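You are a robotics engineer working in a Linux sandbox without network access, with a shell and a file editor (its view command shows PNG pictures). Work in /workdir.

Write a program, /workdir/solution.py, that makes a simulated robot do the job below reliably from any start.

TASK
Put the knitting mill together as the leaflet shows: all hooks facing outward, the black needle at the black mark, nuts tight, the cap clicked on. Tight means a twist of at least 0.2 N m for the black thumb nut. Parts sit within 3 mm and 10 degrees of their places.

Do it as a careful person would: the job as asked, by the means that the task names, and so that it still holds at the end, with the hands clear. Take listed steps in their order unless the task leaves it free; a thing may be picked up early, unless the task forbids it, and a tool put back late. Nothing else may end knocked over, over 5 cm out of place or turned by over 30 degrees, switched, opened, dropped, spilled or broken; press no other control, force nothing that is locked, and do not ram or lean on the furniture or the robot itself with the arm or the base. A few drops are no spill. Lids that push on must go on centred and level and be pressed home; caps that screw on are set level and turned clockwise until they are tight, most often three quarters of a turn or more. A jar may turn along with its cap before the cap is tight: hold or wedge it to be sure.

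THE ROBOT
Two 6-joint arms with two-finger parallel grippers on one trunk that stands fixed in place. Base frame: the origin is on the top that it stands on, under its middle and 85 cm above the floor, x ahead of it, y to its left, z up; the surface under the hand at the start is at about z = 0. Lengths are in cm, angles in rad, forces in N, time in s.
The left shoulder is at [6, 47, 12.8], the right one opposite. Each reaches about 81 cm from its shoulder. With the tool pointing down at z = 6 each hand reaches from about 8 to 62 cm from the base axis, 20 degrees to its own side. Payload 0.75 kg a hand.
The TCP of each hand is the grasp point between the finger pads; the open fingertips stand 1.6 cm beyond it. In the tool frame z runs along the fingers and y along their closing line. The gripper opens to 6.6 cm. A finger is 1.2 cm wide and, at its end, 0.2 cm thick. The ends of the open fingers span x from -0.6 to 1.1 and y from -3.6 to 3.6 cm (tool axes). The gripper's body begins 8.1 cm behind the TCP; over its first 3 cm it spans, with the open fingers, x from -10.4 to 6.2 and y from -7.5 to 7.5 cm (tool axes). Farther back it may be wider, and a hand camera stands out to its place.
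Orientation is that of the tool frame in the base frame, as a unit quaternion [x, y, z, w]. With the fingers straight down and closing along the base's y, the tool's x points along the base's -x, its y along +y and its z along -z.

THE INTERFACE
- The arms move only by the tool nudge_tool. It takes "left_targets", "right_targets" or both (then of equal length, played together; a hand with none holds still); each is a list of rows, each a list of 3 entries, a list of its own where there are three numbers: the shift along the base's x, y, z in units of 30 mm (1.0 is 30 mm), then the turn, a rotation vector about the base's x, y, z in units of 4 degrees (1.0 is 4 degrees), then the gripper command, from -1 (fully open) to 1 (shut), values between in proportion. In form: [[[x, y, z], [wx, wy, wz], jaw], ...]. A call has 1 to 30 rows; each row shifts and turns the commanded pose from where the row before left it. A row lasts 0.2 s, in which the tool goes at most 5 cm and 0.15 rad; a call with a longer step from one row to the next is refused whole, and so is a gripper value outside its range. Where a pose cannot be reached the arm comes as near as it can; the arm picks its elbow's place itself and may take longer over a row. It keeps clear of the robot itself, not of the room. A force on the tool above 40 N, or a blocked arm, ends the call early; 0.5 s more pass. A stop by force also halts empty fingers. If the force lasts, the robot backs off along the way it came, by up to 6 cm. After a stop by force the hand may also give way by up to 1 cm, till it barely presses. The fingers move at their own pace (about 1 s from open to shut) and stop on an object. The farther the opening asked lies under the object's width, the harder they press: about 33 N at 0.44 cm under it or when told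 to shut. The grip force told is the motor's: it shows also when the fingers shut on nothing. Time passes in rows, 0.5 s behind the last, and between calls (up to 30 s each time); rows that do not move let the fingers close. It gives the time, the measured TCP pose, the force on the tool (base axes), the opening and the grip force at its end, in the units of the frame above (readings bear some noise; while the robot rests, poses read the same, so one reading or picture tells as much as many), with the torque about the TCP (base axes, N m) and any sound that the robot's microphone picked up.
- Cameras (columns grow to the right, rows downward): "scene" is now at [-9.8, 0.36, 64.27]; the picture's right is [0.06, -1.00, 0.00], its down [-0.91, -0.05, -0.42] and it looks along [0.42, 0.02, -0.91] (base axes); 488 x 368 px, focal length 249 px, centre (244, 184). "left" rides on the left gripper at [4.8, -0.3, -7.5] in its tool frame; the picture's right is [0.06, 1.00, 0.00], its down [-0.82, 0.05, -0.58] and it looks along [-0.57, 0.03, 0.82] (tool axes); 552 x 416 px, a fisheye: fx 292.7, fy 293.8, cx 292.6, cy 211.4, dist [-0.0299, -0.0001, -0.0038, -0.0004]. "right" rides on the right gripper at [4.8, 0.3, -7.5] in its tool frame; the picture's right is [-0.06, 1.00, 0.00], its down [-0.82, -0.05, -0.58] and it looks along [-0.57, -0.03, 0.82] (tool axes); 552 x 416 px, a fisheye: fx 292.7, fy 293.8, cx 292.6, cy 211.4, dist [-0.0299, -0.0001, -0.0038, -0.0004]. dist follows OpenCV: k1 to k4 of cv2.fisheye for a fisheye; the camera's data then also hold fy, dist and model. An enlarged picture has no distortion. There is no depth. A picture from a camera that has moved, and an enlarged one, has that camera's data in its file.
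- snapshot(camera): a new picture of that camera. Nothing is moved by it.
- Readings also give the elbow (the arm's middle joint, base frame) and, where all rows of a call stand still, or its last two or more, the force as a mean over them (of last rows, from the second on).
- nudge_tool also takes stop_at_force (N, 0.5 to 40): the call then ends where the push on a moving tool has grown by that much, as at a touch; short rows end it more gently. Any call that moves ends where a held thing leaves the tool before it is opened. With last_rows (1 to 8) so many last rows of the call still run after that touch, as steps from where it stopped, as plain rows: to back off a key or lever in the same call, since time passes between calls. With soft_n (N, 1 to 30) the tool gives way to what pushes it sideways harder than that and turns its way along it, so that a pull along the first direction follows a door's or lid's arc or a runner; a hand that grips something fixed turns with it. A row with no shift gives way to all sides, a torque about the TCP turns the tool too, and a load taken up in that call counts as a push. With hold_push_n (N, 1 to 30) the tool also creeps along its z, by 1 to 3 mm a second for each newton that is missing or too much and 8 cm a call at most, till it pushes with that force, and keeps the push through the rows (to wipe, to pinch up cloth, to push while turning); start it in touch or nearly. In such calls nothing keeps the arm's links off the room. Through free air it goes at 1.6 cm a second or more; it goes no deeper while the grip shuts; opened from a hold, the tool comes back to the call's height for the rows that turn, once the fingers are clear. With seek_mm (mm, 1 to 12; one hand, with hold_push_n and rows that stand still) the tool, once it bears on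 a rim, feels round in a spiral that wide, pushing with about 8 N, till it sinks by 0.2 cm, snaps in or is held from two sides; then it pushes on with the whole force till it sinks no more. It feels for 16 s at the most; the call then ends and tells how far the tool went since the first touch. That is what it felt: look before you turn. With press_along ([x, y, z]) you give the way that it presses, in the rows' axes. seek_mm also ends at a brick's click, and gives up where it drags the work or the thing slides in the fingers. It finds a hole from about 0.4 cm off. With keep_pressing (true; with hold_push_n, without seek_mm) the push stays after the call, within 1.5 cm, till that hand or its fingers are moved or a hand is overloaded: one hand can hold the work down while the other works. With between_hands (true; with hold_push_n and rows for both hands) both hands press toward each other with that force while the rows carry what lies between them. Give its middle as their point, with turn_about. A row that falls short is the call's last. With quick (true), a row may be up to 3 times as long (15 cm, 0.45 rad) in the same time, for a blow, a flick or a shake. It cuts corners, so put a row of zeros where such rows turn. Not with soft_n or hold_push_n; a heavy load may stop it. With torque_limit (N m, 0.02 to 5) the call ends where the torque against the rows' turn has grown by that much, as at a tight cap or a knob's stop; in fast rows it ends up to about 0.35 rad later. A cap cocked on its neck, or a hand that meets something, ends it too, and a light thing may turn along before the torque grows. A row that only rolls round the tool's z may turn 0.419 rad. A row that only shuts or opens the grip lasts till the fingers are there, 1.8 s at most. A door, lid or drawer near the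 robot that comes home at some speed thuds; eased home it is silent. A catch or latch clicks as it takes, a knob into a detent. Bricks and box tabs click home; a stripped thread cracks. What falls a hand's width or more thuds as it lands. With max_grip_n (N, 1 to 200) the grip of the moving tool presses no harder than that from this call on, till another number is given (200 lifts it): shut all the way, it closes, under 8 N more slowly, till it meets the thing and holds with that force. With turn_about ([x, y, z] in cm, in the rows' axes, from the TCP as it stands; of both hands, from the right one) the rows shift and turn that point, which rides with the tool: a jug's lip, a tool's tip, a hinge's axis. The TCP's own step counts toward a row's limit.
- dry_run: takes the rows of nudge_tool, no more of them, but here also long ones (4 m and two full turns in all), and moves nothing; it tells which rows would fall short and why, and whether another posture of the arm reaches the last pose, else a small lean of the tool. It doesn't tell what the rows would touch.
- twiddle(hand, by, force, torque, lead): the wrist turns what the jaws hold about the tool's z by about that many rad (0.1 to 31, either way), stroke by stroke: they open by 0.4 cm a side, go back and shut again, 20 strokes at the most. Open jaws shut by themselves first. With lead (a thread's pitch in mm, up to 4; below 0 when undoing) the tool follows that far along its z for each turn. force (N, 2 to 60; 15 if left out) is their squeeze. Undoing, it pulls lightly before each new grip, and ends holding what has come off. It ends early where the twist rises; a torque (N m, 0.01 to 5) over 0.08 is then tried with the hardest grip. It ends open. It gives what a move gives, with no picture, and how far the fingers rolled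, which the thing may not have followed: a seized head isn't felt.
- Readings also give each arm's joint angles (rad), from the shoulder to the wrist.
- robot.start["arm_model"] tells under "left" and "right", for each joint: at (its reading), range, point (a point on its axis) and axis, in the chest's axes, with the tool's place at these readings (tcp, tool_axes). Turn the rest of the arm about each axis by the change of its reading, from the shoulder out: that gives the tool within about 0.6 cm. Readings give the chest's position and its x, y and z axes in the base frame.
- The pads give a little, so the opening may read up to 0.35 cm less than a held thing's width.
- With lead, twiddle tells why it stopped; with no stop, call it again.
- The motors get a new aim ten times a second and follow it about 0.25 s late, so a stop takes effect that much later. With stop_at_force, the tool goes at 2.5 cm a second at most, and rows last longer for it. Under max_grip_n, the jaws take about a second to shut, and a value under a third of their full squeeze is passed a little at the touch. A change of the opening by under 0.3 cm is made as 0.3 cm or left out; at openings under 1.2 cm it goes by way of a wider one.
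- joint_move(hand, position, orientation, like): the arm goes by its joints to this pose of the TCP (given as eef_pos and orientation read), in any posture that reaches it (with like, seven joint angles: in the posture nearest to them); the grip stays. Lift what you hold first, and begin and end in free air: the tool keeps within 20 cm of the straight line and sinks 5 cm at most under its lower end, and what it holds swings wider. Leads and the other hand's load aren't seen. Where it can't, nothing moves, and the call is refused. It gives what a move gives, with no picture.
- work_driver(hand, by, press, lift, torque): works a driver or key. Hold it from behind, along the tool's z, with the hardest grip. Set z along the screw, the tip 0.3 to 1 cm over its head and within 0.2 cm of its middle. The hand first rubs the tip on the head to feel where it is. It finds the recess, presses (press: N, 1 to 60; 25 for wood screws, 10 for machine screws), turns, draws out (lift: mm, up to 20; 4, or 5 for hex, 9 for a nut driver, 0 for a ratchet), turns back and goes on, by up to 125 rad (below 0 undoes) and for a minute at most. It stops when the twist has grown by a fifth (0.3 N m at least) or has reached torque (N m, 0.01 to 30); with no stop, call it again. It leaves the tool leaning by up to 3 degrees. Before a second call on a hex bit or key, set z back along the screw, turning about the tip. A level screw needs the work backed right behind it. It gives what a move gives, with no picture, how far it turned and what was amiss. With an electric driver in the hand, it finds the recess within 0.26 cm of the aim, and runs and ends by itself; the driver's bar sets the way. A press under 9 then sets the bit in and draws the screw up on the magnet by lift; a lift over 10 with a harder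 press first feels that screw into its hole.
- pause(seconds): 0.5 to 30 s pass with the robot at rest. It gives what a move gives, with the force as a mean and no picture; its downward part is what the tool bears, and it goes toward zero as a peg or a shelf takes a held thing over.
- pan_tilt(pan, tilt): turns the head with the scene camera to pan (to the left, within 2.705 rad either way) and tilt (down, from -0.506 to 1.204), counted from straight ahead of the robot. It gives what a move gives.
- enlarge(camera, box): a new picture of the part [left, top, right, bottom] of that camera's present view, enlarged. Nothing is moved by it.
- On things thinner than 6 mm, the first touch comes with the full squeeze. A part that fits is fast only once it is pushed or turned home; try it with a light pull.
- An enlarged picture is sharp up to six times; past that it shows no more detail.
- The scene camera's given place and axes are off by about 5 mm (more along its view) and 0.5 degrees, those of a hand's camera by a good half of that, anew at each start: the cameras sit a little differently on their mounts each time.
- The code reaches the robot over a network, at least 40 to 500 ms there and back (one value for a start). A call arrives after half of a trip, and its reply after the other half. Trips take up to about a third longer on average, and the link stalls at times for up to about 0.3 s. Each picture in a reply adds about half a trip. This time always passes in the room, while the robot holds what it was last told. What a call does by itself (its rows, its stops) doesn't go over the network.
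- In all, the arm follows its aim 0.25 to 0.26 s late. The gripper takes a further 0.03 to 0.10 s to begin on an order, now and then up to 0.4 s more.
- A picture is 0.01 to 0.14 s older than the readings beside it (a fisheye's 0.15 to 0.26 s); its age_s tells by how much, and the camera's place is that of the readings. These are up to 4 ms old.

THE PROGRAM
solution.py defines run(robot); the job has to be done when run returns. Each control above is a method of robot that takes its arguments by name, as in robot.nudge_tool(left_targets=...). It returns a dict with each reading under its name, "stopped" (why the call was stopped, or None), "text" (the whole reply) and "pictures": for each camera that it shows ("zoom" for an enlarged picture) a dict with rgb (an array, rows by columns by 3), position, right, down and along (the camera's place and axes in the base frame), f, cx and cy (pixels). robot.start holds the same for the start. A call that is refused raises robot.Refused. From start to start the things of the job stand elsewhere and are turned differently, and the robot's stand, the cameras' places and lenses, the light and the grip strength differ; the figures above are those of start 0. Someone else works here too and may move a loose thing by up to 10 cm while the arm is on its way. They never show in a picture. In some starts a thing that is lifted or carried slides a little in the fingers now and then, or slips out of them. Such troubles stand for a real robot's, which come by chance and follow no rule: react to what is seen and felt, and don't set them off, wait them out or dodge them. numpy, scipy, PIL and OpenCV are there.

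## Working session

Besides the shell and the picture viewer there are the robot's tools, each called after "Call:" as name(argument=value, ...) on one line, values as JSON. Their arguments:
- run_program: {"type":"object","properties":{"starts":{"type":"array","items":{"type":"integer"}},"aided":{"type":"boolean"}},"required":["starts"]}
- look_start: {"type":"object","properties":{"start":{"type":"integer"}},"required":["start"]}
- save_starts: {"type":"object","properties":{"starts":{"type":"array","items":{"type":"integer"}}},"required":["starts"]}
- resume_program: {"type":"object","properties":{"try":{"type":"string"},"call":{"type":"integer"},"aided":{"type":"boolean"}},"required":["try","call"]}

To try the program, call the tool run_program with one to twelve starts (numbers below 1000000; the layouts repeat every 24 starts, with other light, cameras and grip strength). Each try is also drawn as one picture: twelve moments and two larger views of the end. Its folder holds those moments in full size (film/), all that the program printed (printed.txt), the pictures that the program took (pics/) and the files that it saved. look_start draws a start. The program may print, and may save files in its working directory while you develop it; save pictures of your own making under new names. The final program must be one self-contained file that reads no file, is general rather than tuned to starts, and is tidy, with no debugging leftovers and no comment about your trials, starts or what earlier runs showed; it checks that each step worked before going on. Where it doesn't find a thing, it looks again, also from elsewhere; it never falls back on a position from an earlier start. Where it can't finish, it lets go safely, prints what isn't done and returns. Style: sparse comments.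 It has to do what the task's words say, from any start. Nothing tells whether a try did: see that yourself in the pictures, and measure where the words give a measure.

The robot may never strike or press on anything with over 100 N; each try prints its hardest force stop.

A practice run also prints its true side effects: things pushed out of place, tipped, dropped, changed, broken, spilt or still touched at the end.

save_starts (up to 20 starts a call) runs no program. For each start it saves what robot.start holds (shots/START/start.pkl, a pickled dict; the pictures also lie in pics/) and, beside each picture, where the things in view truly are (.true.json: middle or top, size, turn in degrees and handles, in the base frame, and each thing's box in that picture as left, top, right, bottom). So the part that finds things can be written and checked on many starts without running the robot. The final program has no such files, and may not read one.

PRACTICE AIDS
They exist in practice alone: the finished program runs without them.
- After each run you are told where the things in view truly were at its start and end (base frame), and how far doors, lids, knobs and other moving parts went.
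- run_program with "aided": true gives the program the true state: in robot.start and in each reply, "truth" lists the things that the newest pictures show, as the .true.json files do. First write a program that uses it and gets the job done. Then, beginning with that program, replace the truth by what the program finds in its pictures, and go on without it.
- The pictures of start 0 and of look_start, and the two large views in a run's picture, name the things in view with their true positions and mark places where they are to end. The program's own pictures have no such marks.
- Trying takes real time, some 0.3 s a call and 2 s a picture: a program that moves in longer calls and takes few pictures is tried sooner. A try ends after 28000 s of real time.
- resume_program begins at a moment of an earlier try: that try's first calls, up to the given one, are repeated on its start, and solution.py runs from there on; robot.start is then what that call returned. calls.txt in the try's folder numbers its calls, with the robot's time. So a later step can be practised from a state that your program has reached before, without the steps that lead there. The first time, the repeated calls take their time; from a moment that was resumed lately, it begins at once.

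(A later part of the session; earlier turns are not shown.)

```bash
cd /workdir && ls && wc -l src/*.py exp/log.py && cat mk.sh && cat exp/e23.py && cat exp/log.py && ls runs
```

```text
exp
mk.sh
pics
runs
shots
solution.py
src
start0
tmp
tools
  106 src/a_geom.py
  300 src/b_vision.py
  180 src/c_kit.py
  303 src/d_arm.py
  197 src/e_find.py
  239 src/f_bench.py
   95 src/g_plan.py
  364 src/h_work.py
   67 exp/log.py
 1851 total
#!/bin/bash
cd /workdir; cat src/*.py exp/log.py "$1" > solution.py; python3 -c "import ast;ast.parse(open('solution.py').read())"
MOUTH=True
def body(B,robot):
    for k in range(11,16): B.work_on(SEATS[k])
run=guarded(body,'/workdir/runs/022_start2/ck466.pkl')
import pickle, time
np.set_printoptions(precision=2, suppress=True, linewidth=200)
SAVED=[];LAGLOG=[];LOG=[]
def say(*a):
    LOG.append(' '.join(str(x) for x in a))
def keep(v,tag,a=None,**k):
    if a is not None: k.update(side=a.side,width=a.width)
    d=dict(v.__dict__);d['rgb']=(v.rgb*255).round().astype(np.uint8);d['hands']=[];d.pop('fingers',0);d['tag']=tag;d.update(k);SAVED.append(d);say('   [%d %s]'%(len(SAVED)-1,tag));return v
def dump(extra=None):
    pickle.dump((SAVED,extra),open('views.pkl','wb'));pickle.dump(LAGLOG,open('lag.pkl','wb'));open('log.txt','w').write('\n'.join(LOG)+'\n')
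MM=np.r_[[10]*3,[57.3]*3]
def rel(A,Bt):
    D=inv(A)@Bt;return (np.r_[D[:3,3],rotvec(D[:3,:3])]*MM).round(1)
def wrel(A,Bt): return (gap(A,Bt)*MM).round(1)
def sounds(a): return [l[:90] for l in a.reply['text'].split('\n')[0:] if not l.startswith(('left_','right_','chest','head pan','left joints','right joints','t:','stops so far')) and l.strip() and l not in QUIET]
QUIET=set();MOUTH=False
def brief(r): return ' / '.join(l for l in r['text'].split('\n') if not any(l.startswith(k) for k in ('left_','right_','chest','head pan','left joints','right joints')))
TRUTH={}
class Spy:
    def __init__(s,r): s.r=r;s.n=0;s.t=0
    def __getattr__(s,k):
        f=getattr(s.r,k)
        if k in('start','Refused'): return f
        def g(**a):
            r=f(**a);s.n+=1;s.t=r.get('t',s.t)
            if r.get('truth'):
                TRUTH['now']=r['truth']
            return r
        return g
def truth(name,near=None):
    L=TRUTH.get('now',[]);L=L.get('things',[]) if isinstance(L,dict) else L
    L=[t for t in L if name in t['name']]
    if near is not None: L=sorted(L,key=lambda t:norm(np.array(t['centre'][:2])-near[:2]))[:1]
    return [{k:v for k,v in t.items() if k not in('box',)} for t in L]
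def guarded(body,ck=None):
    def run(robot):
        robot=Spy(robot);B=restore(ck,robot) if ck else Fitter(robot)
        try: body(B,robot)
        except Exception:
            import traceback;say(traceback.format_exc());print(traceback.format_exc()[-600:])
        finally: dump(dict(mill=B.mill))
    return run

def table():
    G=globals();T={}
    for k,v in list(G.items()):
        if isinstance(v,Part):
            T['part '+k]=v
            for i,g in enumerate(v.grasps): T.setdefault('grasp %s %d'%(k,i),g)
    for k in ('MILL','RACK','BLOCK'): T[k]=G[k]
    for i,s in enumerate(SEATS): T['seat %d'%i]=s
    return T
def checkpoint(B,k):
    ids={id(v):n for n,v in table().items()};ids[id(B.robot)]='robot'
    class P(pickle.Pickler):
        def persistent_id(s,o): return ids.get(id(o)) or ('class '+o.__name__ if isinstance(o,type) and globals().get(o.__name__) is o else None)
    wide,B.wide=B.wide,None;d=dict(wide.__dict__);d['rgb']=(wide.rgb*255).astype(np.uint8)
    for a in B.arms: a.whole.rgb=None;a.reply={k:v for k,v in a.reply.items() if k!='pictures'}
    P(open('ck%d.pkl'%B.robot.n,'wb')).dump((B.__dict__,d));B.wide=wide
    say('# ck seat',k,'call',B.robot.n)
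def restore(path,robot):
    T=table();T['robot']=robot
    class U(pickle.Unpickler):
        def persistent_load(s,n): return globals()[n[6:]] if n.startswith('class ') else T[n]
    st,d=U(open(path,'rb')).load();B=Fitter.__new__(Fitter);B.__dict__.update(st)
    B.wide=View.__new__(View);B.wide.__dict__.update(d);B.wide.rgb=d['rgb'].astype(np.float32)/255
    robot.n=int(path.split('ck')[-1][:-4]);return B
002_start1
003_start0
004_start0
005_start0
006_start0
007_start0
008_start0
009_start0
010_start0
011_start0
012_start0
012_start5
013_start0
014_start0
015_start1
015_start10
015_start12
015_start2
015_start4
015_start6
015_start8
015_start9
016_start0
017_start0
017_start5
018_start0
018_start5
019_start0
019_start5
020_start0
020_start10
020_start12
020_start2
020_start4
020_start6
021_start0
021_start12
022_start0
022_start10
022_start12
022_start2
```

```bash
cd /workdir && cat src/a_geom.py src/b_vision.py
```

```text
"""Assembles the knitting mill. Lengths are in cm, poses are 4 x 4 matrices."""
import contextlib
import functools
import itertools
import re

import cv2
import numpy as np
from scipy import ndimage
from scipy.optimize import least_squares
from scipy.spatial import ConvexHull
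from scipy.spatial.transform import Rotation

X, Y, Z = np.eye(3)
DEG = np.pi / 180
DOWN = np.diag([-1.0, 1.0, -1.0])


class Trouble(Exception):
    pass


def unit(v):
    return v / (np.linalg.norm(v, axis=-1, keepdims=True) + 1e-12)


def norm(v):
    return float(np.linalg.norm(v))


def wrap(a, period=2 * np.pi):
    return (a + period / 2) % period - period / 2


def rot(w):
    a = norm(w)
    if a < 1e-12:
        return np.eye(3)
    x, y, z = np.asarray(w) / a
    k = np.array([[0, -z, y], [z, 0, -x], [-y, x, 0]])
    return np.eye(3) + np.sin(a) * k + (1 - np.cos(a)) * k @ k


def rotvec(R):
    return Rotation.from_matrix(R).as_rotvec()


def pose(p=(0, 0, 0), R=None):
    T = np.eye(4)
    T[:3, 3] = p
    if R is not None:
        T[:3, :3] = R
    return T


def inv(T):
    return pose(-T[:3, :3].T @ T[:3, 3], T[:3, :3].T)


def put(T, P):
    return np.asarray(P, float) @ T[:3, :3].T + T[:3, 3]


def spin(a):
    return pose(R=rot(Z * a))


def heading(v):
    return float(np.arctan2(v[1], v[0]))


def radial(a):
    return np.stack([np.cos(a), np.sin(a), 0 * a], -1)


def gap(A, B):
    """Shift and turn, in the outer axes, that lead from pose A to pose B."""
    return np.r_[B[:3, 3] - A[:3, 3], rotvec(B[:3, :3] @ A[:3, :3].T)]


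def moved(T, d):
    d = np.r_[d, np.zeros(6 - len(d))]
    return pose(T[:3, 3] + d[:3], rot(d[3:]) @ T[:3, :3])


def raised(T, dz):
    return moved(T, Z * dz)


def at_height(T, z):
    return raised(T, z - T[2, 3])


def level(T):
    return pose([*T[:2, 3], 0], rot(Z * heading(T[:3, 0])))


def tilt(T):
    return float(np.arccos(np.clip(T[2, 2], -1, 1)))


def hand_pose(p, yaw=0.0, lean=0.0):
    """A hand over p, its camera behind it as seen along yaw, its fingers leaning ahead (degrees)."""
    return pose(p, rot(Z * yaw * DEG) @ rot(-Y * lean * DEG) @ DOWN)


# ---------------------------------------------------------------- vision

# hue and its tolerance in degrees, the saturations where the colour begins and is sure, their change with hue
HUES = {"pink": (343, 22, 0.09, 0.15, 0), "red": (0, 14, 0.45, 0.62, 0), "orange": (22, 12, 0.5, 0.62, 0.02),
        "yellow": (48, 17, 0.37, 0.52, -0.02), "green": (108, 34, 0.17, 0.27, 0), "teal": (173, 19, 0.23, 0.36, 0),
        "wood": (32, 12, 0.15, 0.24, 0)}
GREY = np.array([0.93, 1.0, 1.065])  # the board's colour, to which each camera is balanced
BLOOM = 0.4  # pixels by which the brighter side spreads over an edge, per unit of contrast


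def ramp(v, low, high):
    return np.clip((v - low) / (high - low), 0, 1)


def likeness(colour, rgb, around=0.62):
    """How much each pixel looks like the colour, from 0 to 1, amid things as bright as around."""
    h, s, v = np.moveaxis(cv2.cvtColor(rgb.astype(np.float32), cv2.COLOR_RGB2HSV), -1, 0)
    if colour == "white":
        return ramp(v, 0.4, 0.65) * ramp(s, 0.3, 0.16)
    if colour == "black":
        return ramp(v / around, 0.8, 0.56) * ramp(s * v, 0.16, 0.08)
    if colour == "blue":
        return ramp(abs(h - 205), 34, 22) * ramp((rgb[..., 1] - rgb[..., 0]) / (v + 0.03), 0.09, 0.125) * ramp(v, 0.08, 0.18)
    hue, width, faint, sure, slope = HUES[colour]
    off = wrap(h - hue, 360)
    return ramp(abs(off), 1.3 * width, 0.8 * width) * ramp(s - slope * off, faint, sure) * ramp(v, 0.08, 0.18)


class View:
    def __init__(self, picture, gain=1.0):
        self.rgb = np.minimum(np.asarray(picture["rgb"]) / 255 * gain, 1).astype(np.float32)
        axes = np.array([picture["right"], picture["down"], picture["along"]], float).T
        self.T = pose(picture["position"], Rotation.from_matrix(axes).as_matrix())
        self.f = np.array([picture["f"], picture.get("fy", picture["f"])], float)
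        self.c = np.array([picture["cx"], picture["cy"]], float) - 0.5
        self.dist = picture["dist"] if picture.get("model") == "fisheye" else None
        self.size = np.array(self.rgb.shape[1::-1])
        self.hands = []

    def stretch(self, angle):
        return 1 + sum(k * angle ** (2 * i + 2) for i, k in enumerate(self.dist))

    def project(self, P):
        Q = put(inv(self.T), P)
        if self.dist is None:
            return Q[..., :2] / np.maximum(Q[..., 2:], 1e-3) * self.f + self.c
        angle = np.minimum(np.arccos(np.clip(unit(Q)[..., 2:], -1, 1)), 1.5)
        return unit(Q[..., :2]) * angle * self.stretch(angle) * self.f + self.c

    def rays(self, uv):
        m = (np.asarray(uv, float) - self.c) / self.f
        if self.dist is None:
            d = np.concatenate([m, np.ones_like(m[..., :1])], -1)
        else:
            angle = r = np.linalg.norm(m, axis=-1, keepdims=True)
            for _ in range(6):
                angle = r / self.stretch(angle)
            d = np.concatenate([unit(m) * np.sin(angle), np.cos(angle)], -1)
        return unit(d @ self.T[:3, :3].T)

    def on_plane(self, uv, z):
        d = self.rays(uv)
        return self.T[:3, 3] + d * (z - self.T[2, 3]) / np.minimum(d[..., 2:], -1e-3)

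    def shows(self, uv, margin=3):
        inside = ((uv > margin) & (uv < self.size - 1 - margin)).all(-1)
        if self.dist is not None:
            inside &= np.linalg.norm((uv - self.c) / self.f, axis=-1) < 0.93
        return inside

    def box(self, P, zoom):
        """The part of the picture that holds the points, for an enlargement by zoom at most."""
        uv = self.project(np.atleast_2d(P))
        half = np.clip(0.6 * np.ptp(uv, axis=0).max() + 6, self.size / zoom / 2, self.size / 2)
        middle = np.clip((uv.min(0) + uv.max(0)) / 2, half, self.size - half)
        return np.r_[middle - half, middle + half].round().astype(int).tolist()

    def clear(self, P, things):
        """Which points are in the picture and not hidden."""
        rays = P - self.T[:3, 3]
        depth = cast(self.hands + things, self.T[:3, 3], unit(rays))[0]
        return self.shows(self.project(P)) & (depth > np.linalg.norm(rays, axis=1) - 0.1)

    def scale(self, P):
        """Pixels to the cm at a point."""
        return self.f[0] / norm(P - self.T[:3, 3])

    def mask(self, colour):
        rgb = cv2.GaussianBlur(self.rgb, (0, 0), 0.7)
        if colour == "white":
            return ramp(rgb.min(2) / np.percentile(rgb.min(2), 99.5), 0.74, 0.88) * likeness(colour, rgb)
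        if colour != "black":
            return likeness(colour, rgb)
        grey = ramp(np.ptp(rgb, axis=2) / (rgb.max(2) + 0.02), 0.36, 0.26) * (rgb.min(2) < 0.8)
        reach = 2.5 * self.f[0] / self.T[2, 3]
        weight = grey * rgb.max(2) ** 2 + 1e-3
        around = ndimage.uniform_filter(weight * rgb.max(2), 2 * reach) / ndimage.uniform_filter(weight, 2 * reach)
        return likeness(colour, rgb, np.maximum(around, 0.3))

    def sample(self, uv):
        uv = uv.astype(np.float32)
        return cv2.remap(self.rgb, uv[..., 0], uv[..., 1], cv2.INTER_CUBIC,
                         borderMode=cv2.BORDER_REPLICATE).clip(0, 1)


class Solid:
    """A convex body less some convex holes, with points strewn along its edges."""

    def __init__(self, corners, colour, holes=(), step=0.15, traced=True):
        self.corners = corners = np.asarray(corners, float)
        self.colour, self.holes, self.traced = colour, holes, traced
        hull = ConvexHull(corners)
        self.planes = np.unique(hull.equations.round(5), axis=0)
        self.middle = (corners.min(0) + corners.max(0)) / 2
        self.radius = np.linalg.norm(corners - self.middle, axis=1).max()
        rows = []
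        for i, others in enumerate(hull.neighbors):
            for k, j in enumerate(others):
                n, m = hull.equations[i, :3], hull.equations[j, :3]
                if j > i and n @ m < 0.9999:
                    a, b = corners[np.delete(hull.simplices[i], k)]
                    count = max(1, round(norm(b - a) / step))
                    rows += [(a + (b - a) * (t + 0.5) / count, (b - a) / count, n, m)
                             for t in range(count)]
        self.edges = np.array(rows)
        rims = [h.edges[abs(self.depth(h.edges[:, 0])) < 2e-3] for h in holes if h.traced]
        self.rims = np.concatenate(rims) if rims else self.edges[:0]

    def depth(self, P):
        return -(P @ self.planes[:, :3].T + self.planes[:, 3]).max(-1)

    def inset(self, P):
        """How far points lie within the outline, seen from above."""
        sides = self.planes[abs(self.planes[:, 2]) < 0.01]
        return -(P @ sides[:, :3].T + sides[:, 3]).max(-1)

    def span(self, eye, rays):
        slope = rays @ self.planes[:, :3].T
        slope[abs(slope) < 1e-9] = 1e-9
        t = -(self.planes[:, :3] @ eye + self.planes[:, 3]) / slope
        return np.where(slope < 0, t, -1e9).max(1), np.where(slope > 0, t, 1e9).min(1)

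    def hit(self, eye, rays):
        enter, leave = self.span(eye, rays)
        colours = np.full(len(rays), self.colour, object)
        for hole in self.holes:
            a, b = hole.span(eye, rays)
            through = (a < enter + 0.01) & (b > enter) & (b > a)
            enter = np.where(through, b, enter)
            colours[through] = hole.colour
        return np.where((enter < leave - 0.01) & (enter > 0), enter, np.inf), colours

    def outline(self, eye, creases=False):
        to_eye = eye - self.edges[:, 0]
        front = (self.edges[:, 2:] * to_eye[:, None]).sum(-1) > 0
        sharp = creases & front[:, 0] & ((self.edges[:, 2] * self.edges[:, 3]).sum(1) < 0.8)
        return np.concatenate([self.edges[sharp | (front[:, 0] != front[:, 1])], self.rims])[:, :2]


def cast(things, eye, rays):
    """Distance and colour of what each ray meets first among (solids, pose) pairs."""
    depth = np.full(len(rays), np.inf)
    colours = np.full(len(rays), "", object)
    for solids, T in things:
        e, d = put(inv(T), eye), rays @ T[:3, :3]
        for solid in solids:
            v = solid.middle - e
            near = np.flatnonzero(v @ v - (d @ v) ** 2 < solid.radius ** 2)
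            if len(near):
                t, c = solid.hit(e, d[near])
                first = t < depth[near]
                depth[near[first]], colours[near[first]] = t[first], c[first]
    return depth, colours


def contour(view, shape, T, others):
    """Outline points of the shape that the view should show, with the colours beside them."""
    eye = view.T[:3, 3]
    parts = [(s.outline(put(inv(T), eye)), s.colour) for s in shape if s.traced]
    edges = np.concatenate([e for e, _ in parts])
    own = np.concatenate([np.full(len(e), c, object) for e, c in parts])
    P, run = put(T, edges[:, 0]), edges[:, 1] @ T[:3, :3].T
    uv = view.project(P)
    length = np.linalg.norm(view.project(P + run) - uv, axis=1)
    keep = view.shows(uv) & (np.diff(np.floor(np.cumsum(length) / 2.5), prepend=0) > 0)
    local, P, run, own = edges[keep, 0], P[keep], run[keep], own[keep]
    distance = np.linalg.norm(P - eye, axis=1)
    ray = unit(P - eye)
    side = unit(np.cross(ray, run)) * 1.3 / view.f[0]
    depth, colours = cast([(shape, T)] + list(others), eye,
                          unit(np.concatenate([ray, ray + side, ray - side])))
    (_, plus, minus), depth = colours.reshape(3, -1), depth.reshape(3, -1)
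    keep = (depth[0] > distance - 0.12) & ((plus == own) != (minus == own))
    keep &= np.where(plus == own, depth[2], depth[1]) > distance - 0.5
    side[plus == own] *= -1
    uv = view.project(P)
    tangent = unit(view.project(P + 0.1 * run) - uv)
    normal = tangent[:, ::-1] * [1, -1]
    normal *= np.sign(((view.project(P + side * distance[:, None]) - uv) * normal).sum(1))[:, None]
    beyond = np.where(plus == own, minus, plus)
    return local[keep], uv[keep], normal[keep], own[keep], beyond[keep]


def find_edges(view, uv, normal, own, beyond, reach):
    """The best colour edge along each normal: its offset in pixels, weight and contrast."""
    steps = np.arange(-reach - 2.5, reach + 2.6, 0.5)
    line = uv[:, None] + normal[:, None] * steps[:, None]
    aside = normal[:, None, ::-1] * [1, -1]
    rgb = sum(view.sample(line + k * aside) for k in (-0.8, 0, 0.8)) / 3
    slope = np.linalg.norm(ndimage.gaussian_filter1d(rgb, 1.3, 1, order=1), axis=2)
    like = np.zeros(slope.shape)
    for colour in set(own):
        like[own == colour] = likeness(colour, rgb[own == colour], rgb[own == colour].max((1, 2))[:, None] + 0.01)
    dark = beyond == "hole"
    light = rgb[dark].mean(2)
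    like[dark] = ramp(light / (light.max(1, keepdims=True) + 1e-3), 0.45, 0.9)
    behind = np.zeros(slope.shape)
    for colour in set(beyond) & set(HUES):
        rows = (beyond == colour) & np.isin(own, ("blue", "black"))
        if rows.any():
            behind[rows] = -likeness(colour, rgb[rows])
    fall = np.max([np.maximum(a[:, 1:-9] - a[:, 9:-1], a[:, 3:-7] - a[:, 7:-3]) for a in (like, behind)], 0)
    left, mid, right = slope[:, 4:-6], slope[:, 5:-5], slope[:, 6:-4]
    weight = ramp(fall, 0.1, 0.5) * ramp(mid, 0.008, 0.03) * ((mid >= left) & (mid > right))
    best = (weight * np.sqrt(mid) * np.exp(-(steps[5:-5] / reach) ** 2)).argmax(1)
    light = np.log(rgb.mean(2) + 0.05)
    a, b, c, w, contrast = (v[np.arange(len(uv)), best]
                            for v in (left, mid, right, weight, light[:, 1:-9] - light[:, 9:-1]))
    return steps[5:-5][best] + 0.25 * (a - c) / np.minimum(a - 2 * b + c, -1e-6), w, contrast


def align(view, shape, T, others, reach=0.3):
    """The level shift that lays a shape's edges on the strongest in a view, and how far it stands out."""
    edges = np.concatenate([s.outline(put(inv(T), view.T[:3, 3]), True) for s in shape])
    P, run = put(T, edges[:, 0]), edges[:, 1] @ T[:3, :3].T
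    clear = view.clear(P, [(shape, T)] + others)
    if clear.mean() < 0.25:
        return np.zeros(3), 0.0
    P, run, width = P[clear], run[clear], 0.025 * view.scale(P[0])
    normal = unit(view.project(P + 0.1 * run) - view.project(P))[:, ::-1] * [width, -width]
    steps = np.arange(-reach, reach + 0.01, 0.02)
    shifts = np.array([(x, y, 0) for x in steps for y in steps])
    uv = view.project(P + shifts[:, None])
    light = np.log(cv2.GaussianBlur(view.rgb, (0, 0), width) + 0.1)
    a, b = (cv2.remap(light, *np.moveaxis(np.float32(uv + k * normal), -1, 0), cv2.INTER_LINEAR) for k in (1, -1))
    score = np.sqrt(np.linalg.norm(a - b, axis=2)).mean(1)
    return shifts[score.argmax()], float(score.max() / np.median(score))


def spread(shift, turn, axes=None, pivot=(0, 0, 0)):
    """Information matrix of a pose known to these cm and degrees along the axes, at a point off its origin."""
    sigma = np.r_[np.ones(3) * shift, np.ones(3) * turn * DEG]
    B = np.kron(np.eye(2), np.eye(3) if axes is None else axes[:3, :3])
    lever = np.eye(6)
    lever[:3, 3:] = np.cross(np.eye(3), pivot).T
    return lever.T @ B @ np.diag(sigma ** -2.0) @ B.T @ lever


class Fit:
    """The pose that lays a shape's outline on the edges in some views."""

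    def __init__(self, views, shape, guess, prior, others=(), reaches=(7, 4, 2.5, 2), start=None):
        self.T = guess if start is None else start
        self.info, self.share, self.count, self.bloom = np.zeros((6, 6)), 0.0, 0.0, BLOOM
        for reach in reaches:
            found = []
            for view in views:
                local, uv, normal, own, beyond = contour(view, shape, self.T, view.hands + list(others))
                if len(uv):
                    offset, weight, contrast = find_edges(view, uv, normal, own, beyond, reach)
                    found.append((view, local, uv + normal * offset[:, None], normal, weight, contrast))
            if not found:
                return
            self.settle(found, guess, prior, reach)
        self.found = found

    def settle(self, found, guess, prior, reach):
        weight, contrast = (np.concatenate([f[k] for f in found]) for k in (4, 5))
        for scale in np.maximum(reach * np.array([1.0, 0.6, 0.4, 0.3]), 0.7):
            J, miss = [], []
            for view, local, target, normal, _, _ in found:
                P = put(self.T, local)
                uv = view.project(P)
                g = np.stack([((view.project(P + 1e-3 * e) - uv) * normal).sum(1) for e in (X, Y, Z)], 1)
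                J.append(1e3 * np.c_[g, np.cross(P - self.T[:3, 3], g)])
                miss.append(((target - uv) * normal).sum(1))
            J, miss = np.c_[np.concatenate(J), contrast], np.concatenate(miss) - self.bloom * contrast
            w = weight / (1 + (miss / scale) ** 2) ** 2
            trust = w / (0.6 + 0.12 * reach) ** 2
            H = J.T @ (J * trust[:, None])
            H[6, 6] += 25
            self.info = H[:6, :6] - np.outer(H[6, :6], H[6, :6]) / H[6, 6]
            H[:6, :6] += prior
            pull = J.T @ (miss * trust) + np.r_[prior @ gap(self.T, guess), 25 * (BLOOM - self.bloom)]
            step = np.linalg.solve(H, pull)
            self.T, self.bloom = moved(self.T, step[:6]), self.bloom + step[6]
        self.count = float(w.sum())
        self.share = self.count / len(w)
```

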